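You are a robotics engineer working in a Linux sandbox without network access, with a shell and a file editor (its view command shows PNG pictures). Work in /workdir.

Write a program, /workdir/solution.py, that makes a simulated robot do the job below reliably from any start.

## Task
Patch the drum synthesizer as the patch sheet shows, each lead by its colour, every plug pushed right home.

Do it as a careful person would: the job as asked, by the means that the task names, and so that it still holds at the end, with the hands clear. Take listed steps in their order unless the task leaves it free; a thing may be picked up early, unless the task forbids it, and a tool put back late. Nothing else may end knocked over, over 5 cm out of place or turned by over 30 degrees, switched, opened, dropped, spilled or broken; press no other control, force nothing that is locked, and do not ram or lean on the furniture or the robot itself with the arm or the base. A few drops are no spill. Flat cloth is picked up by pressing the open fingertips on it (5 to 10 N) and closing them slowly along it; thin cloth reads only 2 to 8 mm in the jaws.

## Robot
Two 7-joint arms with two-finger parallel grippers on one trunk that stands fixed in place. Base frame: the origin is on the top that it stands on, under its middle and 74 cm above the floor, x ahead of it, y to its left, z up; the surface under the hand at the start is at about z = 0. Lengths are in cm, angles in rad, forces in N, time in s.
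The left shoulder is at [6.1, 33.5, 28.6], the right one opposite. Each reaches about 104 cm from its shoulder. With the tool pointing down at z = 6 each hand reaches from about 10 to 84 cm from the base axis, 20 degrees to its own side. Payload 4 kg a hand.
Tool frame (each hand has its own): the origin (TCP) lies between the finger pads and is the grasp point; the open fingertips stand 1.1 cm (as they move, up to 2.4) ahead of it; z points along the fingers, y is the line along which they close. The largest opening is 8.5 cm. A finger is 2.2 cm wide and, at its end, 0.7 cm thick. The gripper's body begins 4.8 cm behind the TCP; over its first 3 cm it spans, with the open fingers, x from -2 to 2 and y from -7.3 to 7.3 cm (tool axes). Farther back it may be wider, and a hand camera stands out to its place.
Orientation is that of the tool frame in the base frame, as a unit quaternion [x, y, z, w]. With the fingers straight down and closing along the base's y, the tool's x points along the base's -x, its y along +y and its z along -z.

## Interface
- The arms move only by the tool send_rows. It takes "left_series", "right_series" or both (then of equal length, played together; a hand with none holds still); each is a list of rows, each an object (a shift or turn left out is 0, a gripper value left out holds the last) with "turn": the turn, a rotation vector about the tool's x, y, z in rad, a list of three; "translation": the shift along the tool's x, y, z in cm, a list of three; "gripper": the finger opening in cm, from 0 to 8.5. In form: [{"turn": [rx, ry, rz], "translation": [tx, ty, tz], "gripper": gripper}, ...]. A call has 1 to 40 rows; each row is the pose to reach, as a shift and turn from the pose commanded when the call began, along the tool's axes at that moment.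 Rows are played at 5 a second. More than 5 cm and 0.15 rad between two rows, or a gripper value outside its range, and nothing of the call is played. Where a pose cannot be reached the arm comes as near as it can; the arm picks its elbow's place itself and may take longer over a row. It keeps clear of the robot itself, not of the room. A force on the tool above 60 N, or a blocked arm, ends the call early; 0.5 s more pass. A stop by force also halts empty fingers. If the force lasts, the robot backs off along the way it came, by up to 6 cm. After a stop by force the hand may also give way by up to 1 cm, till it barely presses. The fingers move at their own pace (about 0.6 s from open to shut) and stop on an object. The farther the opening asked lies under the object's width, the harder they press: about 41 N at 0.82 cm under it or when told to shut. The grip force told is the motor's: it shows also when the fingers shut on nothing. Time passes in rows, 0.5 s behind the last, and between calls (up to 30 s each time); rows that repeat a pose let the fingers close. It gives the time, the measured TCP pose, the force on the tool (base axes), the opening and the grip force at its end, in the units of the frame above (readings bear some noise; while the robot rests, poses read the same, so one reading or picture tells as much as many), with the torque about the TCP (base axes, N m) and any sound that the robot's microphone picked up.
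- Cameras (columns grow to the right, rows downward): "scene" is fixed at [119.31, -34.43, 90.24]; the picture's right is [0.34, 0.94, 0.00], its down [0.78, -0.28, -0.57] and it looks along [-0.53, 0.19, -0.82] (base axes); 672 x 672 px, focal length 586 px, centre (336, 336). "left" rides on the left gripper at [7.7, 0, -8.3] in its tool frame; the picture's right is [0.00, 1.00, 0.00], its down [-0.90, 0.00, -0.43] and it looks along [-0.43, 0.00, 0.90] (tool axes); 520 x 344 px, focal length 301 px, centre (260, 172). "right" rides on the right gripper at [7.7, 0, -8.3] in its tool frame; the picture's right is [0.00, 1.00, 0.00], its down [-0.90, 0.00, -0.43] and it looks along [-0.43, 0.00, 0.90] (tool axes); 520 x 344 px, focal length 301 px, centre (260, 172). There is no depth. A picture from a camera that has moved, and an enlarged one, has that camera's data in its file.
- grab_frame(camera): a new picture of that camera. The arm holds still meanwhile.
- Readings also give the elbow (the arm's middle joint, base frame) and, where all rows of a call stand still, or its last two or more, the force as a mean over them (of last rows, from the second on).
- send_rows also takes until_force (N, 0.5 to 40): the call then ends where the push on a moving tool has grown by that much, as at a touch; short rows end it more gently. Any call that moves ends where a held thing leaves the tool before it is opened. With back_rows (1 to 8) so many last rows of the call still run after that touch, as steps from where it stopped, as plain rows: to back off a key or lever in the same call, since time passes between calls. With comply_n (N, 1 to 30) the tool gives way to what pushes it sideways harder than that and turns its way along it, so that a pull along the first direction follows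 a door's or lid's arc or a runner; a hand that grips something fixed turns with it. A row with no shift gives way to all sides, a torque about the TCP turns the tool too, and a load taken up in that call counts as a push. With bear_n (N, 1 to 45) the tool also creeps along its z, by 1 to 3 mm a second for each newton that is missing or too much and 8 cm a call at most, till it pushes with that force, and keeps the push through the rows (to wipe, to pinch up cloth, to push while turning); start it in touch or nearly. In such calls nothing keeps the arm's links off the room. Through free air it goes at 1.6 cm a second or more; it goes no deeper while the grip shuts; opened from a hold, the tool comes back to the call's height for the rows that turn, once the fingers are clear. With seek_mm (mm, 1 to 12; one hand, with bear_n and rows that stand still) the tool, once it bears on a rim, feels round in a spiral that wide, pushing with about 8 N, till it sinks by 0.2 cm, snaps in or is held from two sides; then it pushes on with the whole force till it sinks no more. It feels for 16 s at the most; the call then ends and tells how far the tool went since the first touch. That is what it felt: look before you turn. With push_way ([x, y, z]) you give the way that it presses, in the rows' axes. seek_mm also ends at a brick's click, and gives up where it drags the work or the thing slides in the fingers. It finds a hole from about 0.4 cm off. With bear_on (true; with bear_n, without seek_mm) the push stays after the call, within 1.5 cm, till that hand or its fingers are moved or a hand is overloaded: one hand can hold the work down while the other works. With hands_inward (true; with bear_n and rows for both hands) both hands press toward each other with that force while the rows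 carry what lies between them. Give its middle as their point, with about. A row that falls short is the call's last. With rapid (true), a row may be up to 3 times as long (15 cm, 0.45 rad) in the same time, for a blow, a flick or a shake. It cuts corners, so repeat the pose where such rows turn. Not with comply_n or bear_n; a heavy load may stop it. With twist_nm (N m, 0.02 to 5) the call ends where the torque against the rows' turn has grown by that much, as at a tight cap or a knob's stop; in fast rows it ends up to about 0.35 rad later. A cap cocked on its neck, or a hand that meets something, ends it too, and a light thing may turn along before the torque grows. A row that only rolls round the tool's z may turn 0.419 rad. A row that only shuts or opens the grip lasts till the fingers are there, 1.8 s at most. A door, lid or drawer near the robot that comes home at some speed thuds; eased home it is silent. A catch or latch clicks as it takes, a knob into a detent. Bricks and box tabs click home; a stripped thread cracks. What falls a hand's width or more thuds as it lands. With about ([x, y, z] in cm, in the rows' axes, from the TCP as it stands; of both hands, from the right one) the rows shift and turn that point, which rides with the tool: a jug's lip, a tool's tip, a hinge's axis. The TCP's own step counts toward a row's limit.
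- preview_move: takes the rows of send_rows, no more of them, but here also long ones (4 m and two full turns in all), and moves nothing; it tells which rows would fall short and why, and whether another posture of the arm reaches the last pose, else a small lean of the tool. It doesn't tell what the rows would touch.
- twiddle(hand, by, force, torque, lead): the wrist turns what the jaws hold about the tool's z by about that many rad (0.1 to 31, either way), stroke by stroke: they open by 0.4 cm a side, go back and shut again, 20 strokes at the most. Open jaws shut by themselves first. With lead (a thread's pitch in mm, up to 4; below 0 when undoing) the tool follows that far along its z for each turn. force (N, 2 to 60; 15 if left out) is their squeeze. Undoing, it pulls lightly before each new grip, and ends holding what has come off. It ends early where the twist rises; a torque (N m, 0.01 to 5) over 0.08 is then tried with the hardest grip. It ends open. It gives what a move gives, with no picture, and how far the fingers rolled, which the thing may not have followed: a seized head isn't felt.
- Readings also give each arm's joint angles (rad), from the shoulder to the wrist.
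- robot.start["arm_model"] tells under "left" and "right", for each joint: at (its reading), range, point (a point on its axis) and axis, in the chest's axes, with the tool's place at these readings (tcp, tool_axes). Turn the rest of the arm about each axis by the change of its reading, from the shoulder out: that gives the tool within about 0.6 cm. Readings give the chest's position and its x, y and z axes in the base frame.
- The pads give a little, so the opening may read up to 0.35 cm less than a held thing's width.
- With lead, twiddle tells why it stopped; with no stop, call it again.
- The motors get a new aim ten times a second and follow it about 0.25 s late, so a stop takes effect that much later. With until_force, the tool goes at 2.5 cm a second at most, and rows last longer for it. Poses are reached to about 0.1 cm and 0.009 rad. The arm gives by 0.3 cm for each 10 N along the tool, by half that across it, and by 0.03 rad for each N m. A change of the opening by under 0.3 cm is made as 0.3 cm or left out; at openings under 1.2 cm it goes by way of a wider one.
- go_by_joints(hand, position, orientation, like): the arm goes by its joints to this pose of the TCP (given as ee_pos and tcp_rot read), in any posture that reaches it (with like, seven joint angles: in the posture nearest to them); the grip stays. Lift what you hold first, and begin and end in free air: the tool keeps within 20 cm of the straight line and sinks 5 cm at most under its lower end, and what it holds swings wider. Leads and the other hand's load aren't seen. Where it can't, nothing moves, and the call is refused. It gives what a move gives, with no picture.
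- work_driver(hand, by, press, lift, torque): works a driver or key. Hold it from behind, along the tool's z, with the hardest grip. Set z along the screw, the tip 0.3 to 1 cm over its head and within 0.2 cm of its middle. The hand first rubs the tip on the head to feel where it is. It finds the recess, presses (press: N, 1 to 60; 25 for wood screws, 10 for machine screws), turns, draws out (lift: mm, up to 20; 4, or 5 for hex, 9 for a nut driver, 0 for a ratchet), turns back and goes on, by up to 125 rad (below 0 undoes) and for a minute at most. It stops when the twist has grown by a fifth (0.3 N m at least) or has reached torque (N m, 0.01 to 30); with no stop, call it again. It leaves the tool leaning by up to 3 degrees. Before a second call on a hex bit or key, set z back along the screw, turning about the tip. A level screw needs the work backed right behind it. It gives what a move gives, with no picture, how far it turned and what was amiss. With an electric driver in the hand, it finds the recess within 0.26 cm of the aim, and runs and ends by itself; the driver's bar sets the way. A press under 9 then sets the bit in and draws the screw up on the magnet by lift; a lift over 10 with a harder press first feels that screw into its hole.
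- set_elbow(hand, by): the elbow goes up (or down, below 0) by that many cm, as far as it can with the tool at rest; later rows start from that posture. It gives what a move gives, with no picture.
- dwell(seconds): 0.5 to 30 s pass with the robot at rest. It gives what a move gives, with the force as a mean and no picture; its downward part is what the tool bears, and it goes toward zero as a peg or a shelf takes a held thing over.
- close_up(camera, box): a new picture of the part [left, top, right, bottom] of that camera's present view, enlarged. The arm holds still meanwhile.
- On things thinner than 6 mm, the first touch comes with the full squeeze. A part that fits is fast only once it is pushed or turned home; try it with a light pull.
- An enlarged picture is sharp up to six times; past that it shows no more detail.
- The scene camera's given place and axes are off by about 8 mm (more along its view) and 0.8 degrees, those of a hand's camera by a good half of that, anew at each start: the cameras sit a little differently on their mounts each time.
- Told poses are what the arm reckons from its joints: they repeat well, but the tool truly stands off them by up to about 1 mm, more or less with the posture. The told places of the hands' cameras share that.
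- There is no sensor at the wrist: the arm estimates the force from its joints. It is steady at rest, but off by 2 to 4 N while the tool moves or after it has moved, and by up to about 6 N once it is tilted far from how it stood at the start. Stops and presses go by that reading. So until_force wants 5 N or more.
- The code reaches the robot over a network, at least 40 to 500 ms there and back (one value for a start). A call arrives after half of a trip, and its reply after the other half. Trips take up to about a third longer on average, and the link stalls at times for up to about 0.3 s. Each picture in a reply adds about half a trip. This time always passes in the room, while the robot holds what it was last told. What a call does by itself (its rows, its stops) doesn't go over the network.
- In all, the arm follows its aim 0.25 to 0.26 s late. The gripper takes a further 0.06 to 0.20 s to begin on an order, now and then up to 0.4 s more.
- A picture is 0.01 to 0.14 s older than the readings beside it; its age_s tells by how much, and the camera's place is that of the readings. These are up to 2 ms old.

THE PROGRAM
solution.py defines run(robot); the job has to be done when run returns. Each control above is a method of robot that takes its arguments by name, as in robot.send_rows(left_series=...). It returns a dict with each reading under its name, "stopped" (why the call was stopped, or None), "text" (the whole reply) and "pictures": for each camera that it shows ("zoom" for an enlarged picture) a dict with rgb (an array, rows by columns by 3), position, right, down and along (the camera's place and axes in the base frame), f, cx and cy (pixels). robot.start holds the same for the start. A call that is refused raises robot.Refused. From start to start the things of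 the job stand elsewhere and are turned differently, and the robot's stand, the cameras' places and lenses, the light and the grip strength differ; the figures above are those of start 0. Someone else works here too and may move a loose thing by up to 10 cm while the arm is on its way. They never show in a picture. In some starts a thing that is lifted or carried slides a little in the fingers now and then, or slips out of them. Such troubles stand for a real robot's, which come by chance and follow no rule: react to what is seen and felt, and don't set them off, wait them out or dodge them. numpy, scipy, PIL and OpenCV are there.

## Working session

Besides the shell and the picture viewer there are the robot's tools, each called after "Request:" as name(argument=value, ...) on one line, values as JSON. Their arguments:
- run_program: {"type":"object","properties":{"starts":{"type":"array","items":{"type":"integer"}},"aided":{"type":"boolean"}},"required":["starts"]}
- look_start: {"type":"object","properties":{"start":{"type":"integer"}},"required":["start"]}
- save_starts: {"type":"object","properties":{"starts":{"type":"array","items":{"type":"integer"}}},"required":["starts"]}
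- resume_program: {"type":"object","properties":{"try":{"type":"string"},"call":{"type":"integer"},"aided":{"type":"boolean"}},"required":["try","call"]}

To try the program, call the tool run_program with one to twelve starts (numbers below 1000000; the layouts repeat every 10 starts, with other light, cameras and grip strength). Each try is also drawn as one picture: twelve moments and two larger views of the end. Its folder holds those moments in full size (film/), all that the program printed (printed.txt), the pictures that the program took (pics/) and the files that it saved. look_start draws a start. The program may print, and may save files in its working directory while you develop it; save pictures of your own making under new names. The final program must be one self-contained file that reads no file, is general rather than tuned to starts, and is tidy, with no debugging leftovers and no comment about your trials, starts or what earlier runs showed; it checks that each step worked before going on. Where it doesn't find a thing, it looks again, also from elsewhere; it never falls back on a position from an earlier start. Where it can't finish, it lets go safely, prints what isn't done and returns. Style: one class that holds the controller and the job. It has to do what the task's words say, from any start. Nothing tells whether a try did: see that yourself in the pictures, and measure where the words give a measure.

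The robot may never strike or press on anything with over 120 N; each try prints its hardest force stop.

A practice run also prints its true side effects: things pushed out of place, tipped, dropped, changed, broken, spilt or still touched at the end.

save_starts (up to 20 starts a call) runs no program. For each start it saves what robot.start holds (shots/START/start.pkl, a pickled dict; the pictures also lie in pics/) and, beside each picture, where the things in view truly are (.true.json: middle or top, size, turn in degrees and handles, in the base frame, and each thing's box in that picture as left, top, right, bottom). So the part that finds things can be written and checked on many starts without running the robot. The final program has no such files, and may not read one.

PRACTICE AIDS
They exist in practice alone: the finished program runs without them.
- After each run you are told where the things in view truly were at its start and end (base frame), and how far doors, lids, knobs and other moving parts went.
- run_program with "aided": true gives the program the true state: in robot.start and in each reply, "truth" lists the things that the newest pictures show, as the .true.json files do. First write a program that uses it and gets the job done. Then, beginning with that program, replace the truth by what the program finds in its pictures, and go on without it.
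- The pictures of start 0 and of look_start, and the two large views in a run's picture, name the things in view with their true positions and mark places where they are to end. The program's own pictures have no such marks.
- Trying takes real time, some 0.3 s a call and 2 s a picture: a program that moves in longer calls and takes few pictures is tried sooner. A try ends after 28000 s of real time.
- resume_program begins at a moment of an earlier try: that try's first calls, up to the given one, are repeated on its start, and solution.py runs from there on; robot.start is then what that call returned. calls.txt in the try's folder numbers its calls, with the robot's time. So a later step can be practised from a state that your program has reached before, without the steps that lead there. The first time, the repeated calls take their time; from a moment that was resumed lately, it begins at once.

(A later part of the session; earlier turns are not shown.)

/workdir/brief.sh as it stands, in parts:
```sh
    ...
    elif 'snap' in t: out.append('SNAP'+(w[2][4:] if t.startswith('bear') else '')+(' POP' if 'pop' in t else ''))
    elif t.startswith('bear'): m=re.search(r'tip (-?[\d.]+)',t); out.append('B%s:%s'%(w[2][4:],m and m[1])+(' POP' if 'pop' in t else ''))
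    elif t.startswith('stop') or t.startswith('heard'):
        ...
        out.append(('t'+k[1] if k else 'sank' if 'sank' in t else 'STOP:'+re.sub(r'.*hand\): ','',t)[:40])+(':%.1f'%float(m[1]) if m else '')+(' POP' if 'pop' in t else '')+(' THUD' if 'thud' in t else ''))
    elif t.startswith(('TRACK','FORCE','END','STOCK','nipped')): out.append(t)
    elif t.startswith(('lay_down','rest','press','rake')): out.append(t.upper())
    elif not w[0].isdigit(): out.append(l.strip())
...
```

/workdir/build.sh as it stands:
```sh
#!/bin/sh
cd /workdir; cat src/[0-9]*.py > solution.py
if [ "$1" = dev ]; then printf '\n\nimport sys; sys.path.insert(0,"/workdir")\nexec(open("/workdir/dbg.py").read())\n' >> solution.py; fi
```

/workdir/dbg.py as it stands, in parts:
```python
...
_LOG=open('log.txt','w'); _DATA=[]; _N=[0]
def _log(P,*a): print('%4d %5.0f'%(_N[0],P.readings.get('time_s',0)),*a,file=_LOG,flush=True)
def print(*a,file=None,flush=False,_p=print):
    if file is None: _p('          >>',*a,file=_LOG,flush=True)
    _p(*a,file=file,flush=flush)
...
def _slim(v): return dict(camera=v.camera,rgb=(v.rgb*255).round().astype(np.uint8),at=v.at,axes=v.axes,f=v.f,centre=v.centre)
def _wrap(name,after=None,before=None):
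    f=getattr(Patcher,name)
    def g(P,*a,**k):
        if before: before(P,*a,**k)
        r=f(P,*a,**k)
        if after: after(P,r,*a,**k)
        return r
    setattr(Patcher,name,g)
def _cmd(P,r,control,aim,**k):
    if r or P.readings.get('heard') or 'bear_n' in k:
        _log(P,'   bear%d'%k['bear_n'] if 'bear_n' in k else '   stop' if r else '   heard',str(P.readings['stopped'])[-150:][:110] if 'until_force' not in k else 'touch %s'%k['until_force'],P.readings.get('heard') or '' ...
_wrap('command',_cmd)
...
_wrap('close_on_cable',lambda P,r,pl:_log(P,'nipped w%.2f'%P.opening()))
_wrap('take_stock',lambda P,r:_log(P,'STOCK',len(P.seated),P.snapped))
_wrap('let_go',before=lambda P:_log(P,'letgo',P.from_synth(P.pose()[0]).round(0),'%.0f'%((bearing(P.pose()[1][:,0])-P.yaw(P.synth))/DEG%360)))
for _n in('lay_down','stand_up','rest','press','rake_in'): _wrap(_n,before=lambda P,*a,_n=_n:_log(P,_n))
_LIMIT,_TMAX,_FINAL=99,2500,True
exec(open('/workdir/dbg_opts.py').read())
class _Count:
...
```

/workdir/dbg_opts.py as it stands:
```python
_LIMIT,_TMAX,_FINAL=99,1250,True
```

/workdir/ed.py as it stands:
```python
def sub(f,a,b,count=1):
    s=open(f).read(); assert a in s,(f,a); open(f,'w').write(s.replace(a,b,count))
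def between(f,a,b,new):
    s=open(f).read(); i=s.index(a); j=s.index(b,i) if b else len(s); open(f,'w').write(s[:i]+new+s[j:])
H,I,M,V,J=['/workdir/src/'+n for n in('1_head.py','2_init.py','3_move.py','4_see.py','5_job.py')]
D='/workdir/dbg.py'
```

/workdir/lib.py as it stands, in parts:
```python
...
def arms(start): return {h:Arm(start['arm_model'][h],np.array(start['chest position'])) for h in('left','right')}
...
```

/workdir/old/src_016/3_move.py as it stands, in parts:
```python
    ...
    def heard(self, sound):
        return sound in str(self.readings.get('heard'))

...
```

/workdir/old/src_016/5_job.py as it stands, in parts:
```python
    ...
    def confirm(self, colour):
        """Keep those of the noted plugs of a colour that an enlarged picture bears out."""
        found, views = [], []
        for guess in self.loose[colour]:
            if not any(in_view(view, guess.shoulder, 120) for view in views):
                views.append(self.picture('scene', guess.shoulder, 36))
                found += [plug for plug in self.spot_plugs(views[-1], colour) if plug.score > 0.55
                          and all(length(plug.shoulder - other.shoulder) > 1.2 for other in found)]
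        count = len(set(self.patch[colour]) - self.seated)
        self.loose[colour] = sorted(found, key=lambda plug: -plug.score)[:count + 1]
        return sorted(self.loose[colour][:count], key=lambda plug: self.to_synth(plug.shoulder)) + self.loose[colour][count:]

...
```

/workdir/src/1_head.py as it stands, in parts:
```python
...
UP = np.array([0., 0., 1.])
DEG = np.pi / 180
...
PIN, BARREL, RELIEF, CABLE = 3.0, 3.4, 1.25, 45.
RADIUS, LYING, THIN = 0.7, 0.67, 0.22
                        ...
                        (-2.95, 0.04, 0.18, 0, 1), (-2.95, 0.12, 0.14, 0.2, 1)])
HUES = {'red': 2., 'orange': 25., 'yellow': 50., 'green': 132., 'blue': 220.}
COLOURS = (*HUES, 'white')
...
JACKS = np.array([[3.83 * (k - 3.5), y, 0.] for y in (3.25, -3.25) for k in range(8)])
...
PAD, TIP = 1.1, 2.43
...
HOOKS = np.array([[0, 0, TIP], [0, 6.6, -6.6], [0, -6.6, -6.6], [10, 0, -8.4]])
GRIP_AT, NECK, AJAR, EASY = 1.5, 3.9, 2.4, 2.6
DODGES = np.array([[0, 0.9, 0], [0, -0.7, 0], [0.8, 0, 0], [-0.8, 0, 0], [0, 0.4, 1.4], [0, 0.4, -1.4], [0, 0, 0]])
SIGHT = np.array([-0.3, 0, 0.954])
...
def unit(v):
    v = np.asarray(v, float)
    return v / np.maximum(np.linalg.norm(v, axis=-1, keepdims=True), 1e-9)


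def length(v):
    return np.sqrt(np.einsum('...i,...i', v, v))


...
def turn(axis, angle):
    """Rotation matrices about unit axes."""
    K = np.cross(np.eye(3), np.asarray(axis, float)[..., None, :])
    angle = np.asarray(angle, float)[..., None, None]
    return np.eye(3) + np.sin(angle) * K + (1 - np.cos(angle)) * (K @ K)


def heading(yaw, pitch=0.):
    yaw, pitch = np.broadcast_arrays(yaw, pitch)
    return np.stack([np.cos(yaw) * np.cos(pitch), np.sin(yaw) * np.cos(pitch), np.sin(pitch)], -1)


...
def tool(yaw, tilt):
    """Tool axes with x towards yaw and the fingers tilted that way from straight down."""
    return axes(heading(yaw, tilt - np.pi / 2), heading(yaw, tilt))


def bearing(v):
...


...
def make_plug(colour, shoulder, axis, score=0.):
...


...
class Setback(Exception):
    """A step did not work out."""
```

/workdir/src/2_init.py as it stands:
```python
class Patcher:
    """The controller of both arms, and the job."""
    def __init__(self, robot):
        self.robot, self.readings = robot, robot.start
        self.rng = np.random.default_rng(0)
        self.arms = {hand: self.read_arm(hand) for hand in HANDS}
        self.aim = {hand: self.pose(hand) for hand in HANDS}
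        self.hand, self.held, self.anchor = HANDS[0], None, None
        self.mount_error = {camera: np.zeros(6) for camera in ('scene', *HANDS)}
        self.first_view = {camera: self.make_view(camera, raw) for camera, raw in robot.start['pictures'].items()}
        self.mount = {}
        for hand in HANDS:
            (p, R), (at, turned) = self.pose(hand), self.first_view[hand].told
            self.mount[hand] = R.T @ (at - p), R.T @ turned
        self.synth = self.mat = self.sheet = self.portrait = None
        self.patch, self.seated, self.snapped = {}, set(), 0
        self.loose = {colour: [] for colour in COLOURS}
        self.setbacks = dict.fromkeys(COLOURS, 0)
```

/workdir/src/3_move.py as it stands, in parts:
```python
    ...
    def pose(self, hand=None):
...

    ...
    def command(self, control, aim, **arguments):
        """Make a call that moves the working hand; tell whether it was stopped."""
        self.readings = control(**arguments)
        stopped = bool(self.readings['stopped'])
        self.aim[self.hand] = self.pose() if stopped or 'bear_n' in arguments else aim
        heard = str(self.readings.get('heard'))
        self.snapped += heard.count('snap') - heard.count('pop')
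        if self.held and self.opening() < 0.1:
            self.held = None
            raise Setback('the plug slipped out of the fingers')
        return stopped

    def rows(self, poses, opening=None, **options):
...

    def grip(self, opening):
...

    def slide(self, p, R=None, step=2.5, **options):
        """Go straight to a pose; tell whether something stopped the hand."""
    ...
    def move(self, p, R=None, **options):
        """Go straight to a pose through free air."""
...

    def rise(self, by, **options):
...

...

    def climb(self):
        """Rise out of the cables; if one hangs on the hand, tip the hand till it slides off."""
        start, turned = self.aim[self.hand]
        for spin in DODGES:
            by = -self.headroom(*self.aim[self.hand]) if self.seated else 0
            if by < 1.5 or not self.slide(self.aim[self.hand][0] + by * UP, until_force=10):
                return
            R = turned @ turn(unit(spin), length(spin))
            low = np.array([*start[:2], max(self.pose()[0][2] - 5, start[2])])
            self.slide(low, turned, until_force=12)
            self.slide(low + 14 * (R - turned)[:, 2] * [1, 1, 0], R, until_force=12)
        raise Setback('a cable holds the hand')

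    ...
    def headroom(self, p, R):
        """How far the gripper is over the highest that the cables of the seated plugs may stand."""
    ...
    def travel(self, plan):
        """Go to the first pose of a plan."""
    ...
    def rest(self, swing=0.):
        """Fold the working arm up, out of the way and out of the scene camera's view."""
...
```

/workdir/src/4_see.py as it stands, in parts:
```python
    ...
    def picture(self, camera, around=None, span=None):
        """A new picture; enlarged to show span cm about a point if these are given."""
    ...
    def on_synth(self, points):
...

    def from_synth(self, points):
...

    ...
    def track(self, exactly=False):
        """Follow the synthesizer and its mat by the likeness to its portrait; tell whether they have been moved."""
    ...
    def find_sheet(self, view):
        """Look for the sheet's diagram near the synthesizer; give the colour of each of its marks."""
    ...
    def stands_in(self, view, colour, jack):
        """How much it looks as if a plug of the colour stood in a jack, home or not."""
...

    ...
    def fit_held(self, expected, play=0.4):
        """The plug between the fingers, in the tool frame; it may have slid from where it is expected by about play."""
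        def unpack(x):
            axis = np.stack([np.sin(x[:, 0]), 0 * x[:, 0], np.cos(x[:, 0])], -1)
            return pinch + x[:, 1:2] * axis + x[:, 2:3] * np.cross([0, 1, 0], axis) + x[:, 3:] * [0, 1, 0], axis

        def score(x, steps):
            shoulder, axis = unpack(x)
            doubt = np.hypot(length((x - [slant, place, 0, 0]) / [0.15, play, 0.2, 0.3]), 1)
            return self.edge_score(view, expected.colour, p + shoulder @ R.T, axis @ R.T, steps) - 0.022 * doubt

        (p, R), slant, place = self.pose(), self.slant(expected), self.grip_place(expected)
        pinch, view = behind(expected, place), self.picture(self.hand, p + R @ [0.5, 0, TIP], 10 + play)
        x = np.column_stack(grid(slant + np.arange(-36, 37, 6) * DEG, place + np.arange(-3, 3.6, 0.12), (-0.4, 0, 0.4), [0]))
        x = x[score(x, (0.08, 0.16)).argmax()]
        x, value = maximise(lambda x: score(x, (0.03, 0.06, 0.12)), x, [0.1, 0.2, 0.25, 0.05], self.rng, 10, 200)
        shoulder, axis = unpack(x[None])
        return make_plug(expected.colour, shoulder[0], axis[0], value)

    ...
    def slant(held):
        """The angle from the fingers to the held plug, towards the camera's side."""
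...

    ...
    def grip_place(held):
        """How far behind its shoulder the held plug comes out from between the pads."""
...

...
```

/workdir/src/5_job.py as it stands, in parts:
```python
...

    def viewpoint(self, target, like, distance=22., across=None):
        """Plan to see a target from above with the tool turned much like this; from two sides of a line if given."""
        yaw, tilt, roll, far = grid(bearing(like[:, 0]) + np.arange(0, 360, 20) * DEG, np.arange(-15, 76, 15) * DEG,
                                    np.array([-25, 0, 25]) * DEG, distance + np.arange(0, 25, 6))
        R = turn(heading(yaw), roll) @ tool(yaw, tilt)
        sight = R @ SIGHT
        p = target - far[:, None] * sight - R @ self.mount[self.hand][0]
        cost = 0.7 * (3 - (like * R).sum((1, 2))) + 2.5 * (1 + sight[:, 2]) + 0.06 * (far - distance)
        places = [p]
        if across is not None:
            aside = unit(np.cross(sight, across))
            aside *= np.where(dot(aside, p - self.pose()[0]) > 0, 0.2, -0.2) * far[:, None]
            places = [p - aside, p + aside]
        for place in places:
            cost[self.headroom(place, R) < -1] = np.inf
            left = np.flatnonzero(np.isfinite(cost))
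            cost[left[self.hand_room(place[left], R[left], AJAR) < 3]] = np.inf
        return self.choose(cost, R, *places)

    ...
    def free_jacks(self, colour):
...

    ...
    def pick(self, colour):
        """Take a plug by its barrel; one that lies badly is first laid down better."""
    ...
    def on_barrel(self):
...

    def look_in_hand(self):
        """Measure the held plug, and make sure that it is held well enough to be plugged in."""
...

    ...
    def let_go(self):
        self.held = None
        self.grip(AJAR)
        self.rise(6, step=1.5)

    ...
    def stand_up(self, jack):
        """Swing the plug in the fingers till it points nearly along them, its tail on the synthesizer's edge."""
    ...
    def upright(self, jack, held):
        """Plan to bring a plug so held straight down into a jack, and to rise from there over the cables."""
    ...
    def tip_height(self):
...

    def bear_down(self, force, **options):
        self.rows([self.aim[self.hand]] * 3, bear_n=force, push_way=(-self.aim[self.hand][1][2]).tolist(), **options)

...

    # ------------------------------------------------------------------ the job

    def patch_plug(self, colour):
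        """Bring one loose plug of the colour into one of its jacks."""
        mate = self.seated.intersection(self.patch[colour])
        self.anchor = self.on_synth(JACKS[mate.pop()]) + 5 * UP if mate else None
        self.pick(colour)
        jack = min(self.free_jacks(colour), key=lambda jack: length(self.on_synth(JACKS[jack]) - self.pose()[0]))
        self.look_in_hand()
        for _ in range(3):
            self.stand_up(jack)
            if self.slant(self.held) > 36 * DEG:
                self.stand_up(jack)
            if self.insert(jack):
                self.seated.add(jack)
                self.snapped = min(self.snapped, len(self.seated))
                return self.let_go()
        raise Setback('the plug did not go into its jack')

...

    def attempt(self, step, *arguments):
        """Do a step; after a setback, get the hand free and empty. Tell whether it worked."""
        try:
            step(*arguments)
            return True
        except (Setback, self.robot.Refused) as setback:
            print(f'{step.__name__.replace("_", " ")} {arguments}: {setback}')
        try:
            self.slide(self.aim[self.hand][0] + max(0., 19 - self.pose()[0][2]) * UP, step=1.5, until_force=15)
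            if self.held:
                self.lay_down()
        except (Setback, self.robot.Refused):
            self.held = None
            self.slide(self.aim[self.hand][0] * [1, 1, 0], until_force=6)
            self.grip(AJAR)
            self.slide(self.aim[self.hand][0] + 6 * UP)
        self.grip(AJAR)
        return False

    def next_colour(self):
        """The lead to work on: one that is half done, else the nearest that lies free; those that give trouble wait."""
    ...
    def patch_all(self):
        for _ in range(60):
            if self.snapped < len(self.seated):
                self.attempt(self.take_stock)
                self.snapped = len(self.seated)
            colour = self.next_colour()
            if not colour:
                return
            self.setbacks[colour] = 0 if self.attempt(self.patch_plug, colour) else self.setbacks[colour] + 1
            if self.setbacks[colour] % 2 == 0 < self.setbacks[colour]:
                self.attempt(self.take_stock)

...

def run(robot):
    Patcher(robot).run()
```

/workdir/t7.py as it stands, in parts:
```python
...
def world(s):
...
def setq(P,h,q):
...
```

View /tmp/m.png

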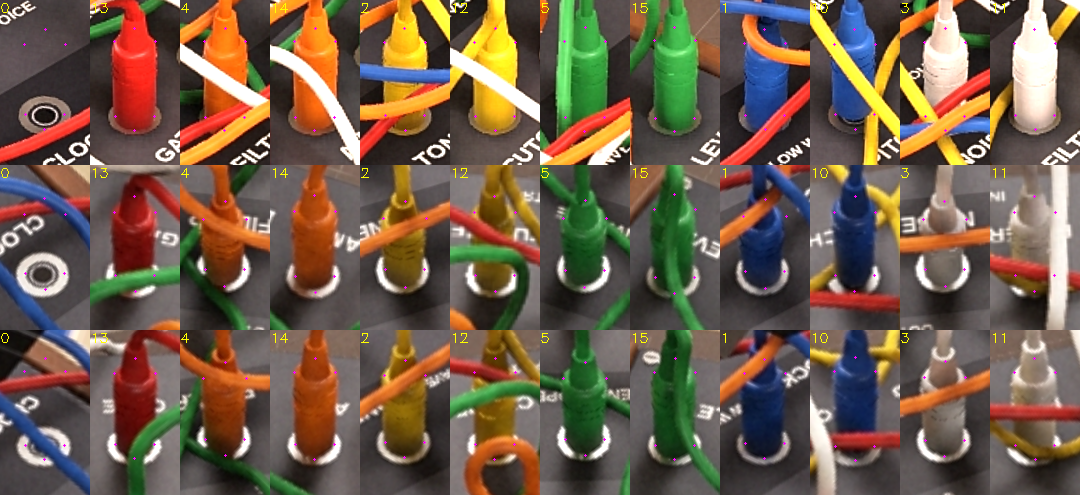

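```bash
cd /workdir && mkdir -p old && cp -r src old/src_020 && python3 - <<'EOF'
from ed import *
between(J,"    def bear_down(self, force, **options):","    # ------------------------------------------------------------------ the job",'''    def bear_down(self, force, rows, **options):
        self.rows([self.aim[self.hand]] * rows, bear_n=force, push_way=(-self.aim[self.hand][1][2]).tolist(), **options)

    def insert(self, jack):
        """Bring the held plug over its jack and plug it in; tell whether it went home."""
        plan = self.upright(jack, self.held)
        if not plan:
            return False
        self.travel(plan)
        self.move(plan.places[1] + HOVER * UP, until_force=10)
        if not self.track() and self.plug_in(jack, (0, *SWEEPS)):
            return True
        self.slide(plan.places[0], until_force=10)
        return False

    def plug_in(self, jack, sweeps):
        """From over the jack, push the plug home; a cable that gets under it keeps it out and has to be swept aside."""
        for radius in sweeps:
            self.look_in_hand()
            turned = self.aim[self.hand][1]
            R = tool(bearing(turned[:, 0]), -self.slant(self.held))
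            if np.sum(R * turned) < 1 + 2 * np.cos(15 * DEG):
                break
            home, self.snapped = self.on_synth(JACKS[jack]) - R @ self.held.shoulder, False
            self.slide(home + (PIN + 1.1) * UP, R, step=1, until_force=10)
            if radius:
                self.sweep(home + (PIN + 0.12) * UP, radius)
            self.slide(home + (PIN - 1.5) * UP, step=0.25, until_force=6)
            if self.tip_height() > -0.7:
                self.bear_down(15, 3, seek_mm=7)
            if self.tip_height() < -0.3 and (self.push(20, 28, 36) or self.push_neck(jack)):
                return True
            self.move(home + HOVER * UP, step=1)
        return False

    def sweep(self, middle, radius):
        """Lead the tip of the held plug out from the middle, round a circle and back."""
        R, yaws = self.aim[self.hand][1], self.rng.uniform(0, 7) + self.rng.choice((-1, 1)) * np.linspace(0, 7, 22)
        reach = radius * np.r_[0, 0.35, 0.7, np.ones(len(yaws)), 0.5, 0]
        self.slide(middle, step=0.3, until_force=6)
        self.rows([(p, R) for p in middle + reach[:, None] * heading(np.pad(yaws, (3, 2), 'edge'))], until_force=10)
        self.slide(middle + 0.2 * UP, step=0.5)

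    def push(self, *forces):
        """Push down ever harder till the plug snaps home, then ease off; tell whether it did."""
        for force in forces:
            self.bear_down(force, 11 if force == forces[0] else 6)
            if self.snapped:
                break
        self.bear_down(2, 7)
        return self.snapped

    def retake(self, jack, place):
        """Take the plug that stands in a jack, taken to be nearly home, that far behind its shoulder."""
        self.grip(AJAR)
        self.held.shoulder = self.held.shoulder + (place - self.grip_place(self.held)) * self.held.axis
        self.slide(self.on_synth(JACKS[jack]) + 2 * THIN * UP - self.aim[self.hand][1] @ self.held.shoulder,
                   step=0.5, until_force=12)
        self.grip(0)

    def push_neck(self, jack):
        """Push a plug by its neck, where the fingers can't slip; if it doesn't snap home, take its barrel again."""
        for _ in range(2):
            self.retake(jack, NECK)
            on_neck = not self.on_barrel()
            if self.push(30, 45) or on_neck:
                break
        if not self.snapped:
            self.retake(jack, GRIP_AT)
        return self.snapped

''')
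between(J,"    def patch_plug(self, colour):","    def attempt(self",'''    def tether(self, colour):
        """Note where the lead is made fast, if it is."""
        mate = self.seated.intersection(self.patch[colour])
        self.anchor = self.on_synth(JACKS[mate.pop()]) + 5 * UP if mate else None

    def patch_plug(self, colour):
        """Bring one loose plug of the colour into one of its jacks."""
        self.tether(colour)
        self.pick(colour)
        jack = min(self.free_jacks(colour), key=lambda jack: length(self.on_synth(JACKS[jack]) - self.pose()[0]))
        self.look_in_hand()
        for _ in range(3):
            self.stand_up(jack)
            if self.insert(jack):
                self.seated.add(jack)
                return self.let_go()
        raise Setback('the plug did not go into its jack')

    def reseat(self, jack, colour):
        """Push home a plug that stands in its jack; if it doesn't snap, draw it out and plug it in afresh."""
        axis = heading(0, 65 * DEG)
        held = make_plug(colour, TIP * UP + GRIP_AT * axis, axis)
        plan = self.upright(jack, held)
        self.travel(plan)
        self.move(plan.places[1] + NECK * UP, until_force=12)
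        self.seated.discard(jack)
        self.tether(colour)
        self.held, self.snapped = held, False
        if not self.push_neck(jack):
            self.move(plan.places[1] + HOVER * UP, step=1)
            if not self.plug_in(jack, SWEEPS):
                raise Setback('the plug did not go into its jack')
        self.seated.add(jack)
        self.let_go()

    def take_stock(self):
        """Look afresh at where everything is, and at which jacks have their plugs."""
        self.rest()
        self.track(exactly=True)
        self.find_sheet(self.picture('scene'))
        view = self.picture('scene', self.synth[0], 36)
        for colour, jacks in self.patch.items():
            for jack in jacks:
                likeness = self.stands_in(view, colour, jack)
                if likeness > 0.8:
                    self.seated.add(jack)
                elif likeness < 0.6 and self.tugged:
                    self.seated.discard(jack)
        self.tugged = False

    def inspect(self):
        """Look at the plugs from low down on several sides."""
        views, outward = [], bearing(self.synth[0] - self.arms[self.hand].shoulder)
        for yaw in (-110, -55, 0, 55, 110):
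            plan = self.viewpoint(self.synth[0], tool(outward + yaw * DEG, 75 * DEG), 27., steep=0)
            if plan and self.attempt(self.travel, plan):
                views += [self.picture(self.hand, self.on_synth([x, 0, 1]), 12) for x in (-9.5, 0, 9.5)]
        return views

''')
sub(J,"def viewpoint(self, target, like, distance=22., across=None):","def viewpoint(self, target, like, distance=22., across=None, steep=2.5):")
sub(J,"+ 2.5 * (1 + sight[:, 2])","+ steep * (1 + sight[:, 2])")
sub(J,"""        self.grip(AJAR)
        self.rise(6, step=1.5)""","""        self.grip(AJAR)
        self.climb(6)""")
sub(J,"step=1.5, until_force=15)\n            if self.held:","step=1.5, until_force=8)\n            if self.held:")
between(J,"            if self.snapped < len(self.seated):\n                self.attempt(self.take_stock)","            colour = self.next_colour()","""            if self.tugged:
                self.attempt(self.take_stock)
""")
sub(M,"""        self.snapped += heard.count('snap') - heard.count('pop')
""","""        self.snapped |= 'snap' in heard
        self.tugged |= 'pop' in heard
""")
between(M,"    def climb(self):","            R = turned @ turn(unit(spin)",'''    def climb(self, least=0.):
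        """Rise out of the cables; if one hangs on the hand, tip the hand till it slides off."""
        start, turned = self.aim[self.hand]
        for spin in DODGES:
            by = max(-self.headroom(*self.aim[self.hand]) if self.seated else 0, least)
            if by < 1.5 or not self.slide(self.aim[self.hand][0] + by * UP, until_force=8):
                return
''')
sub(I,"self.patch, self.seated, self.snapped = {}, set(), 0","self.patch, self.seated, self.snapped, self.tugged = {}, set(), False, False")
sub(H,"GRIP_AT, NECK, AJAR, EASY = 1.5, 3.9, 2.4, 2.6","GRIP_AT, NECK, AJAR, EASY = 1.5, 3.75, 2.4, 2.6\nHOVER, SWEEPS = PIN + 2.5, (1.5, 2., 2.5)")
sub(V,"""        shoulder, axis = unpack(x[None])
        return make_plug(expected.colour, shoulder[0], axis[0], value)""","""        (shoulder,), (axis,) = unpack(x[None])
        shoulder = shoulder + BLOOM * unit(shoulder - self.mount[self.hand][0])
        return make_plug(expected.colour, shoulder * [1, 0, 1], axis, value)""")
sub(H,"HUES = {","BLOOM = 0.15  # blur makes a held plug look that much nearer\nHUES = {")

# dev harness: states for resuming, lifted plugs for the inspection
sub(D,"_log(P,'STOCK',len(P.seated),P.snapped))","_log(P,'STOCK',len(P.seated)))")
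sub(D,"'rest','press','rake_in'","'rest','reseat','rake_in','sweep','push_neck'")
sub(D,"'tip %.2f'%P.tip_height() if P.held else ''","'tip %.2f'%P.tip_height() if P.held else '',_ztrue(P) if 'bear_n' in k else ''")
sub(D,"def _cmd(","""def _ztrue(P,jack=None):
    at=P.pose()[0]+P.pose()[1]@P.held.shoulder if jack is None else P.on_synth(JACKS[jack])
    T=[t for t in P.readings.get('truth') or [] if 'plug' in t['name'] and length((t['centre']-at)[:2])<1.5]
    return 'z%.1f'%(T[0]['centre'][2]-7.5) if T else 'z?'
_STATES={}
def _save(P,*a,tag=''):
    _STATES[_N[0]]=_pk.dumps(({k:v for k,v in vars(P).items() if k not in('robot','first_view','readings')},{k:v for k,v in P.readings.items() if k!='pictures'},tag,a))
    _pk.dump(({c:SimpleNamespace(**{**vars(v),'rgb':np.zeros(v.rgb.shape,bool),'grey':None}) for c,v in P.first_view.items()},_STATES),open('states.pkl','wb'))
for _n in('patch_plug','plug_in','inspect'): _wrap(_n,before=lambda P,*a,_n=_n:_save(P,*a,tag=_n))
def _insp(P,V):
    Z={j:_ztrue(P,j) for j in P.seated}; _log(P,'INSPECT',len(V),{j:z for j,z in Z.items() if z!='z0.0'})
    _DATA.append(('inspect',set(P.seated),P.patch,Z,[_slim(v) for v in V],(P.synth,P.mat,P.sheet)))
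_wrap('inspect',_insp)
def _lift(P,jack,colour):
    axis=heading(0,65*DEG); held=make_plug(colour,TIP*UP+GRIP_AT*axis,axis); plan=P.upright(jack,held); P.travel(plan)
    P.move(plan.places[1],until_force=12); P.grip(0); z=P.pose()[0][2]; o=[]
    for k in range(10):
        P.rows([(P.aim[P.hand][0]+0.2*UP,P.aim[P.hand][1])]*2); o.append('%.2f:%.0f'%(P.pose()[0][2]-z,P.readings[P.hand+'_wrist_force'][2]))
        if P.pose()[0][2]-z>0.3: break
    P.let_go(); _log(P,'LIFTED',jack,_ztrue(P,jack),*o)
def _cmd(""")
between(D,"def run(robot):",None,'''def _resume(robot):
    views,states=_pk.load(open('/workdir/runs/%s/states.pkl'%_RESUME[0],'rb')); state,readings,tag,a=_pk.loads(states[_RESUME[1]])
    P=Patcher.__new__(Patcher); vars(P).update(state,robot=_Count(robot),first_view=views,readings=robot.start if 'time_s' in robot.start and 'left_ee_pos' in robot.start else readings)
    _N[0]=_RESUME[1]; _then(P,*a); return P
def run(robot):
    P=None
    try:
        if _RESUME: P=_resume(robot)
        else: P=Patcher(_Count(robot)); P.run()
    except KeyboardInterrupt: pass
    except Exception: _LOG.write(_tb.format_exc()); print('CRASH')
    if _FINAL:
      try:
        P.take_stock(); P.inspect()
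        some=[(j,c) for c,js in P.patch.items() for j in js if j in P.seated and c!='green']; some=[some[k] for k in np.random.default_rng().permutation(len(some))[:3]]
        for j,c in some: P.attempt(_lift,P,j,c)
        P.take_stock(); P.inspect()
        for j,c in some[:2]: P.attempt(P.reseat,j,c)
        P.rest()
      except Exception: _LOG.write(_tb.format_exc())
    if P: _log(P,'END',len(P.seated),'cpu %.0f'%_time.process_time())
    _pk.dump(_DATA,open('data.pkl','wb'))
''')
sub(D,"_LIMIT,_TMAX,_FINAL=99,2500,True","_LIMIT,_TMAX,_FINAL,_RESUME=99,2500,True,None")
sub(J,"{arguments}: {setback}","{arguments if arguments and isinstance(arguments[0],(str,int)) else \"\"}: {setback}")
sub('brief.sh',"'STOCK','nipped')","'STOCK','INSPECT','LIFTED')")
sub('brief.sh',"('lay_down','rest','press','rake')","('lay_down','rest','reseat','rake','sweep','push_neck')")
sub('brief.sh',"    elif t.startswith('bear'):","    elif t.startswith('bear2 '): pass\n    elif t.startswith('bear'):")
EOF
grep -n "self.snapped\|self.rise\|\.press" src/*.py; ./build.sh && python3 -c "import solution" && cat > t25.py <<'EOF'
from dev import *
from t7 import world
for s in (0,1,4,7):
    P,T=world(s); P.seated={j for js in P.patch.values() for j in js}; outward=bearing(P.synth[0]-P.arms[P.hand].shoulder); o=[]
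    for yaw in (-110,-55,0,55,110):
        pl=P.viewpoint(P.synth[0],tool(outward+yaw*DEG,75*DEG),27.,steep=0)
        if pl: w=P.from_synth(pl.places[0]+pl.R@P.mount[P.hand][0]); o.append('az%.0f el%.0f d%.0f'%(bearing(w)/DEG,np.arcsin(unit(w)[2])/DEG,length(w)))
    print(s,o)
EOF
python3 t25.py
```

```text
src/2_init.py:17:        self.patch, self.seated, self.snapped, self.tugged = {}, set(), False, False
src/3_move.py:20:        self.snapped |= 'snap' in heard
src/5_job.py:331:        self.rise(12, opening=AJAR)
src/5_job.py:408:            home, self.snapped = self.on_synth(JACKS[jack]) - R @ self.held.shoulder, False
src/5_job.py:432:            if self.snapped:
src/5_job.py:435:        return self.snapped
src/5_job.py:452:        if not self.snapped:
src/5_job.py:454:        return self.snapped
src/5_job.py:485:        self.held, self.snapped = held, False
0 ['az-5 el77 d39', 'az30 el62 d39', 'az124 el53 d39', 'az120 el47 d39', 'az135 el47 d39']
1 ['az-76 el47 d39', 'az-61 el47 d39', 'az-65 el53 d39', 'az49 el47 d39', 'az64 el47 d39']
4 ['az-23 el62 d39', 'az12 el77 d39', 'az67 el62 d39', 'az102 el62 d39', 'az98 el53 d39']
7 ['az-13 el77 d39', 'az22 el62 d39', 'az116 el53 d39', 'az112 el62 d39', 'az127 el47 d39']
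```

```bash
cd /workdir && python3 - <<'EOF'
from ed import *
sub(J,"def viewpoint(self, target, like, distance=22., across=None, steep=2.5):","def viewpoint(self, target, like, distance=22., across=None, way=-2.5 * UP):")
sub(J,'''"""Plan to see a target from above with the tool turned much like this; from two sides of a line if given."""''','''"""Plan to see a target much this way and with the tool much like this; from two sides of a line if given."""''')
sub(J,"+ steep * (1 + sight[:, 2])","+ length(way) - sight @ way")
sub(J,"np.arange(-15, 76, 15) * DEG,\n                                    np.array([-25","np.arange(-30, 91, 15) * DEG,\n                                    np.array([-25")
between(J,"        views, outward = [],","                views += [",'''        views = []
        for yaw in self.yaw(self.synth) + np.arange(30, 360, 60) * DEG:
            way = heading(yaw, -35 * DEG)
            plan = self.viewpoint(self.synth[0], self.pose()[1], 33., way=25 * way)
            if plan and plan.R @ SIGHT @ way > 0.92 and self.attempt(self.travel, plan):
''')
EOF
./build.sh; cat > t25.py <<'EOF'
from dev import *
from t7 import world,setq
for s in (0,1,4,7,8):
    P,T=world(s); P.seated={j for js in P.patch.values() for j in js}; o=[]; t=time.time()
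    for yaw in P.yaw(P.synth)+np.arange(30,360,60)*DEG:
        way=heading(yaw,-35*DEG); pl=P.viewpoint(P.synth[0],P.pose()[1],33.,way=25*way)
        if pl:
            w=P.from_synth(pl.places[0]+pl.R@P.mount[P.hand][0]); ok=pl.R@SIGHT@way>0.92; o.append('%saz%.0f el%.0f d%.0f z%.0f'%('' if ok else 'X',bearing(w)/DEG,np.arcsin(unit(w)[2])/DEG,length(w),pl.places[0][2]))
            if ok: setq(P,P.hand,pl.q)
    print(s,o,'%.1f'%(time.time()-t))
EOF
python3 t25.py
```

```text
0 ['Xaz-178 el60 d39 z33', 'Xaz-52 el60 d39 z33', 'az-31 el50 d39 z31', 'az30 el38 d39 z28', 'az96 el38 d39 z28', 'az141 el43 d39 z30'] 0.4
1 ['Xaz-125 el65 d39 z33', 'az-94 el42 d39 z23', 'az-38 el29 d39 z17', 'az28 el38 d45 z31', 'az82 el38 d39 z28', 'Xaz103 el50 d39 z31'] 0.4
4 ['Xaz151 el65 d39 z33', 'Xaz-51 el60 d39 z33', 'az-25 el43 d39 z30', 'az37 el38 d39 z28', 'az83 el38 d39 z28', 'az127 el38 d39 z28'] 0.5
7 ['Xaz171 el65 d39 z33', 'Xaz-51 el50 d39 z31', 'az-25 el43 d39 z30', 'az35 el43 d39 z30', 'az97 el38 d39 z28', 'az142 el43 d39 z30'] 0.4
8 ['Xaz-178 el60 d39 z33', 'Xaz-51 el60 d39 z33', 'az-31 el50 d39 z31', 'az30 el38 d39 z28', 'az96 el38 d39 z28', 'az142 el43 d39 z30'] 0.4
```

```bash
cd /workdir && echo "_LIMIT,_TMAX,_FINAL,_RESUME=99,1400,True,None" > dbg_opts.py && ./build.sh dev
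```

```text
(no output)
```

Request:
run_program(starts=[42,43,47,48], aided=true)

```text
start 42: the program ran to its end; ended at 1619 s after 825 calls; force stops 0; side effects: none; picture: runs/023_start42/film.png
truly, at the start (base frame, cm): red jack lead middle [60.2, -52.7, 0.3]; red jack plug middle [72.2, -43.6, 0.7], turned 135.0 degrees; red jack plug middle [69.2, -40.7, 0.7], turned 135.0 degrees; blue jack lead middle [26.4, 9.5, 1.4]; blue jack plug middle [38.7, 18.1, 1.8], turned 133.0 degrees; blue jack plug middle [35.8, 21.2, 1.8], turned 133.0 degrees; yellow jack lead middle [40.1, -5.2, 1.4]; yellow jack plug middle [52.4, 3.5, 1.8], turned 133.0 degrees; yellow jack plug middle [49.5, 6.6, 1.8], turned 133.0 degrees; white jack lead middle [78.6, -49.4, 0.3]; white jack plug middle [83.0, -35.0, 0.7], turned 171.0 degrees; white jack plug middle [78.8, -34.4, 0.7], turned 171.0 degrees; orange jack lead middle [60.9, -61.6, 0.3]; orange jack plug middle [73.9, -54.1, 0.7], turned 128.0 degrees; orange jack plug middle [71.3, -50.7, 0.7], turned 128.0 degrees; green jack lead middle [33.3, 2.2, 1.4]
truly, at the end (base frame, cm): red jack lead middle [67.9, -40.9, 5.9]; red jack plug middle [76.0, -50.7, 0.7], turned 128.0 degrees; red jack plug middle [65.9, -30.9, 7.5], turned -13.0 degrees; blue jack lead middle [70.2, -19.7, 9.3]; blue jack plug middle [65.9, -21.0, 7.5], turned -4.0 degrees; blue jack plug middle [63.5, -28.0, 7.5], turned 44.0 degrees; yellow jack lead middle [60.7, -25.7, 9.9]; yellow jack plug middle [61.0, -25.1, 7.5], turned -114.0 degrees; yellow jack plug middle [60.9, -15.1, 7.8], turned -153.0 degrees; white jack lead middle [54.6, -18.9, 9.6]; white jack plug middle [58.5, -22.2, 7.5],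 turned -49.0 degrees; white jack plug middle [61.8, -19.2, 7.5], turned 33.0 degrees; orange jack lead middle [63.0, -15.9, 8.8]; orange jack plug middle [56.0, -9.4, 7.5], turned 64.0 degrees; orange jack plug middle [56.1, -19.3, 7.5], turned -167.0 degrees; green jack lead middle [53.1, -17.0, 11.4]
g ('yellow',): the plug has to be taken anew
g ('orange',): the plug slipped out of the fingers
All leads are patched.
 lift : the hand met something
 lift : the hand met something
g (13, 'red'): the arm fell short
g (11, 'white'): the plug slipped out of the fingers

start 43: the program ran to its end; ended at 1746 s after 876 calls; force stops 2, the hardest at 80 N; side effects: none; picture: runs/023_start43/film.png
truly, at the start (base frame, cm): red jack lead middle [71.5, -46.5, 0.3]; red jack plug middle [84.8, -42.1, 0.7], turned 101.0 degrees; red jack plug middle [84.0, -37.9, 0.7], turned 101.0 degrees; blue jack lead middle [28.7, 4.0, 1.4]; blue jack plug middle [40.9, 12.9, 1.8], turned 134.0 degrees; blue jack plug middle [37.9, 15.9, 1.8], turned 134.0 degrees; yellow jack lead middle [42.7, -10.3, 1.4]; yellow jack plug middle [54.8, -1.4, 1.8], turned 134.0 degrees; yellow jack plug middle [51.9, 1.6, 1.8], turned 134.0 degrees; white jack lead middle [65.5, -73.0, 0.3]; white jack plug middle [78.1, -64.8, 0.7], turned 131.0 degrees; white jack plug middle [75.3, -61.6, 0.7], turned 131.0 degrees; orange jack lead middle [68.9, -62.7, 0.3]; orange jack plug middle [80.5, -52.8, 0.7], turned 145.0 degrees; orange jack plug middle [77.1, -50.4, 0.7], turned 145.0 degrees; green jack lead middle [35.7, -3.1, 1.4]
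truly, at the end (base frame, cm): red jack lead middle [68.0, -23.2, 8.9]; red jack plug middle [57.4, -15.5, 7.5], turned 143.0 degrees; red jack plug middle [66.1, -33.6, 7.5], turned -167.0 degrees; blue jack lead middle [70.7, -24.6, 8.9]; blue jack plug middle [65.4, -23.7, 7.5], turned -31.0 degrees; blue jack plug middle [63.5, -30.9, 7.5], turned -138.0 degrees; yellow jack lead middle [61.5, -17.0, 8.8]; yellow jack plug middle [60.8, -28.2, 7.6], turned -147.0 degrees; yellow jack plug middle [60.1, -18.3, 7.5], turned -169.0 degrees; white jack lead middle [57.5, -30.4, 9.5]; white jack plug middle [62.7, -21.0, 7.8], turned 147.0 degrees; white jack plug middle [58.2, -25.5, 7.6], turned 1.0 degrees; orange jack lead middle [62.6, -17.3, 8.0]; orange jack plug middle [54.8, -12.8, 7.5], turned 146.0 degrees; orange jack plug middle [55.5, -22.7, 7.5], turned -128.0 degrees; green jack lead middle [50.9, -6.2, 7.0]
g ('yellow',): its plug lies where it cannot be taken
g ('yellow',): its plug lies where it cannot be taken
g ('yellow',): its plug lies where it cannot be taken
g ('green',): the plug has to be taken anew
g ('green',): the plug slipped out of the fingers
g ('green',): the plug has to be taken anew
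g ('green',): the plug slipped out of the fingers

start 47: the program ran to its end; ended at 1340 s after 712 calls; force stops 0; side effects: none; picture: runs/023_start47/film.png
truly, at the start (base frame, cm): red jack lead middle [60.2, -52.6, 0.3]; red jack plug middle [72.2, -43.6, 0.7], turned 135.0 degrees; red jack plug middle [69.2, -40.7, 0.7], turned 135.0 degrees; blue jack lead middle [25.9, 7.8, 1.4]; blue jack plug middle [38.0, 16.7, 1.8], turned 135.0 degrees; blue jack plug middle [35.0, 19.7, 1.8], turned 135.0 degrees; yellow jack lead middle [40.0, -6.5, 1.4]; yellow jack plug middle [52.1, 2.5, 1.8], turned 135.0 degrees; yellow jack plug middle [49.1, 5.5, 1.8], turned 135.0 degrees; white jack lead middle [79.6, -53.6, 0.3]; white jack plug middle [89.4, -42.3, 0.7], turned 149.0 degrees; white jack plug middle [85.9, -39.9, 0.7], turned 145.0 degrees; orange jack lead middle [75.3, -63.2, 0.4]; orange jack plug middle [81.0, -49.2, 0.7], turned 159.0 degrees; orange jack plug middle [77.2, -48.5, 0.7], turned 164.0 degrees; green jack lead middle [33.0, 0.7, 1.4]
truly, at the end (base frame, cm): red jack lead middle [65.8, -24.6, 8.6]; red jack plug middle [66.2, -32.5, 7.5], turned -163.0 degrees; red jack plug middle [57.6, -14.3, 7.5], turned -124.0 degrees; blue jack lead middle [71.8, -24.1, 11.0]; blue jack plug middle [65.5, -22.6, 7.5], turned -16.0 degrees; blue jack plug middle [63.6, -29.7, 7.5], turned 2.0 degrees; yellow jack lead middle [62.3, -32.3, 8.6]; yellow jack plug middle [74.0, -44.2, 0.7], turned 59.0 degrees; yellow jack plug middle [60.3, -17.1, 7.5], turned 0.0 degrees; white jack lead middle [63.4, -26.2, 9.6]; white jack plug middle [58.3, -24.3, 7.5], turned 166.0 degrees; white jack plug middle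 [62.9, -19.9, 7.7], turned -44.0 degrees; orange jack lead middle [55.4, -22.9, 11.3]; orange jack plug middle [55.0, -11.6, 8.0], turned -179.0 degrees; orange jack plug middle [55.7, -21.6, 7.5], turned 3.0 degrees; green jack lead middle [53.4, -19.9, 9.2]
g ('red',): the fingers did not close on the cable
All leads are patched.
g (2, 'yellow'): the hand met something

start 48: the program ran to its end; ended at 1406 s after 796 calls; force stops 0; side effects: none; picture: runs/023_start48/film.png
truly, at the start (base frame, cm): red jack lead middle [60.2, -45.6, 0.3]; red jack plug middle [72.2, -36.6, 0.7], turned 135.0 degrees; red jack plug middle [69.2, -33.6, 0.7], turned 135.0 degrees; blue jack lead middle [25.0, 13.7, 1.4]; blue jack plug middle [37.0, 22.7, 1.8], turned 135.0 degrees; blue jack plug middle [34.0, 25.7, 1.8], turned 135.0 degrees; yellow jack lead middle [39.1, -0.5, 1.4]; yellow jack plug middle [51.1, 8.5, 1.8], turned 135.0 degrees; yellow jack plug middle [48.2, 11.5, 1.8], turned 135.0 degrees; white jack lead middle [79.6, -49.3, 0.3]; white jack plug middle [89.3, -37.9, 0.7], turned 147.0 degrees; white jack plug middle [85.8, -35.6, 0.7], turned 147.0 degrees; orange jack lead middle [58.5, -58.7, 0.3]; orange jack plug middle [70.1, -49.2, 0.7], turned 137.0 degrees; orange jack plug middle [67.0, -46.3, 0.7], turned 137.0 degrees; green jack lead middle [32.1, 6.6, 1.4]
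truly, at the end (base frame, cm): red jack lead middle [63.6, -20.6, 9.5]; red jack plug middle [64.9, -26.3, 7.5], turned -167.0 degrees; red jack plug middle [56.4, -8.1, 7.5], turned -68.0 degrees; blue jack lead middle [57.0, -21.4, 9.8]; blue jack plug middle [64.3, -16.4, 7.6], turned -40.0 degrees; blue jack plug middle [62.3, -23.6, 7.5], turned -127.0 degrees; yellow jack lead middle [63.5, -28.0, 9.9]; yellow jack plug middle [59.7, -20.8, 7.5], turned 134.0 degrees; yellow jack plug middle [70.1, -40.8, 1.0], turned -114.0 degrees; white jack lead middle [52.0, -13.8, 9.9]; white jack plug middle [57.1, -18.1, 7.5], turned 103.0 degrees; white jack plug middle [61.7, -13.7, 7.5], turned -44.0 degrees; orange jack lead middle [56.7, -13.2, 12.2]; orange jack plug middle [53.8, -5.4, 8.0], turned 0.0 degrees; orange jack plug middle [54.4, -15.3, 7.5], turned -47.0 degrees; green jack lead middle [57.5, -12.0, 9.1]
g ('red',): the plug has to be taken anew
All leads are patched.
 lift : the hand met something
g (12, 'yellow'): the plug has to be taken anew
```

```bash
cd /workdir && ./brief.sh 023_start42 023_start43 | sed 's/ B20:[-0-9.]* SNAP28/ S28/g; s/SNAP20/S20/g' | cut -c1-620
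```

```text
## 023_start42 REST REST 
36#24 yellow0 (26,-12)@270 g0.2 b64/1.7 b65/1.9 b31/1.9 J12@346 b32/1.7 t6:-1.1 S28 
107#62 yellow1 (20,-12)@278 g2.2 b87/1.3 b85/1.3 b41/1.3E1.2 J2@1 b42/0.1E1.4 !!the plug has to be taken anew LAY_DOWN 
179#102 yellow1 (-32,-11)@185 g0.7 b50/1.5 b51/1.5 b30/1.8 J2@346 b33/1.8 t6:-1.0 S28 
261#145 orange2 (-31,12)@265 g0.2 b65/1.8 b67/2.0 b33/2.0 J4@331 b37/1.8 t6:-1.2 B20:-1.33 B28:-1.34 SNAP36 
343#191 orange3 (-18,13)@356 g0.8 b70/2.0E3.1 b69/2.2E3.0 b10/2.0E5.1 J14@316 b27/2.0E5.2 b9/2.1E5.0 J14@316 b25/2.0E5.2 b9/2.1E5.1 J14@316 b11/1.6E4.7 t6:-0.9 B20:-2.97 B28:-2.98 B36:-2.97 PUSH_NECK !!the plug slipped out of the fingers 
487#261 orange3 REST (10,1)@104/-10 g1.6 b66/1.6 b69/1.6 b37/1.9 J14@1 b38/1.9 t6:-1.2 S28 
594#310 white4 (-24,-5)@309 g0.1 b61/1.6 b63/1.8 b26/1.8 J11@151 b27/1.9 t6:-1.2 S28 
680#352 white5 (-25,-10)@240 g0.3 b64/1.8 b67/2.0 b35/1.9 J3@91 b34/1.7 t6:-0.1 B15:-1.75 B20:-1.90 B28:-2.59 SNAP36 
770#399 green6 (31,-12)@270 g0.2 b63/1.9 b64/2.0 b30/2.0 J15@346 b31/2.1 t6:-0.2 B15:-1.70 B20:-2.06 B28:-2.82 SNAP36 
850#442 green7 (38,-12)@325 g0.2 b59/1.5 b59/1.6 b23/1.7 J5@1 b25/1.8 t6:-0.3 B15:-1.74 B20:-1.93 B28:-2.18 SNAP36 
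933#487 blue8 (41,-12)@270 g0.3 b64/1.8 b63/2.0 b34/2.0 J10@136 b33/2.0 t6:-0.3 B15:-2.00 S28 
1020#532 blue9 (31,-10)@356/-11 g0.2 b61/1.7 b61/1.9 b30/1.9 J1@136 b31/1.8 S28 
1109#577 red10 (-25,6)@272 NIP0.7 t7 LAY_DOWN (-21,5)@294 g0.5 b52/1.4 b52/1.4 b21/1.5 J0@121 b24/1.6 t6:-1.0 B20:-1.06 B28:-1.08 B36:-1.12 PUSH_NECK B30:-3.58 SNAP45 
1258#645 red11 (-33,6)@191/-9 g0.1 b61/1.6 b61/1.7 b31/1.9 J13@346 b33/1.9 t6:-1.1 B20:-1.41 B28:-1.41 B36:-2.33 PUSH_NECK SNAP30 REST !!All leads are patched. REST TRACK moved [0.06 0.04 0. ] 0.0 STOCK 12 INSPECT 12 {5: 'z?', 15: 'z?'} J13@91 t12 !!the hand met something J11@91 t12 !!the hand met something J12@91 LIFTED 12 z0.4 0.00:7 0.00:3 0.00:0 0.01:-6 0.24:-8 0.35:-10 REST TRACK moved [-0. -0. 0.] 0.0 STOCK 12 INSPECT 12 {5: 'z?', 12: 'z0.4', 15: 'z?'} RESEAT J13@106 PUSH_NECK B30:-2.54 B45:-2.55 STOP:heard None pop tip 2.31 [ 5.4 -1.6 9. ] :2.3 POP !!the arm fell short t8:4.9 LAY_DOWN RESEAT J11@91 PUSH_NE
## 023_start43 REST REST 
39#24 yellow0 (22,-12)@270 g0.9 b72/2.0 b70/2.4 b30/2.2 J12@331 b32/2.3 t6:-1.0 S28 
115#62 yellow1 (17,-12)@281 !!its plug lies where it cannot be taken 
126#71 yellow1 (17,-12)@280 !!its plug lies where it cannot be taken REST TRACK moved [ 0. -0. 0.] 0.0 STOCK 1 
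138#85 yellow1 (17,-12)@280 !!its plug lies where it cannot be taken 
153#98 red1 (-29,-7)@238 g0.1 b59/1.7 b60/1.8 b28/1.7 J0@316 b28/1.7 t6:-1.1 S20 
224#135 red2 (-36,-9)@209 g0.3 b60/1.6 b58/1.8E0.7 b26/1.6 J13@331 b27/1.8 t6:-0.2 B15:-1.35 S28 
308#182 orange3 (-33,6)@281 g0.1 b60/1.5 b62/1.6 b26/1.6 J4@1 b27/1.7 S20 
394#226 orange4 (-30,-1)@230/-18 g0.1 b60/1.9 b62/1.9 b15/1.9 J14@331 b16/2.0 t6:-0.2 B15:-2.05 S20 
475#269 white5 (-40,15)@267 g0.2 b59/1.4 b60/1.6 b22/1.7 J3@136 b23/1.9 t6:-0.4 B15:-2.03 S28 
568#313 white6 (-30,2)@214/-30 g0.2 b56/1.4 b58/1.4 b14/1.5 J11@331 b16/1.6 t6:-1.2 S28 
651#356 blue7 (38,-12)@270 g0.3 b64/1.6 b64/1.8 b31/1.8 J10@106 b32/1.8 S20 
738#399 blue8 (25,-11)@4 g0.3 b63/1.7 b60/2.1E0.8 b24/2.1 J1@316 b25/2.3 B20:-2.05 B28:-3.03 SNAP36 
833#444 green9 (28,-12)@270 g0.4 b62/1.7 b63/2.0 b23/2.0 J15@331 b24/2.1 t6:0.1 B15:-2.89 B20:-2.92 B28:-2.93 B36:-3.92 PUSH_NECK B30:-5.87 B45:-6.15 B30:-6.25 B45:-6.32 b27/4.1 !!the plug has to be taken anew LAY_DOWN 
970#511 green9 (22,-12)@191/-11 g0.2 b55/1.6 b57/1.6 b15/1.6 J15@1 b17/1.7 t6:0.1 B15:-5.67 B20:-5.70 B28:-6.05 B36:-6.64 PUSH_NECK B30:-6.60 B45:-6.66 !!the plug slipped out of the fingers REST TRACK moved [ 0.03 -0.03 0. ] 0.0 STOCK 9 
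1086#569 green9 (37,-14)@344 g0.7 b41/1.4 b39/1.6 b18/1.7 J15@331 b20/1.8 t6:0.3 B15:-2.95 B20:-2.97 B28:-2.98 B36:-3.85 PUSH_NECK B30:-6.36 B45:-6.33 b11/1.4 !!the plug has to be taken anew LAY_DOWN 
1205#628 yellow9 (17,-12)@282 g5.3 b90/1.3 b89/1.3E0.7 b41/1.4E0.7 J2@121 b52/1.7 t6:-0.1 B15:-1.79 S28 
1301#672 green10 (18,-1)@132 g2.5 k30 b71/1.8 b71/2.0 b31/1.8 J15@46 b31/1.7 t6:0.1 B15:-2.89 B20:-2.92 B28:-3.18 B36:-3.86 PUSH_NECK B30:-2.58 B45:-2.58 b38/1.6 SWEEP B20:-3.85 B28:-3.86 B36:-3.86 PUSH_NECK B30:-2.78 !!the plug slipped out of the fingers t8 REST TRACK moved [ 0.06 -0.03 0. ] 0.0 STOCK 10 REST TRACK moved [0. 0. 0.] 0.0 STOCK 10 INSPECT 12 {2: 'z0.1'} J14@91 LIFTED 14 z0.1 0.01:-2 0.05:-7 0.16:-9 0.30:-12 J3@91 LIFTED 3 z0.3 0.01:-1 0.01:-5 0.01:-8 0.01:-12 0.02:-13 0.12:-16 0.32:-16 J11@91 LIFTED 11 z0.3 0.01:-1 0.01:-7 0.03:-12 0.19:-13 0.32:-13 REST TRACK moved [ 0. -0.01 0. ] 0.0 STOCK 10 INS
```

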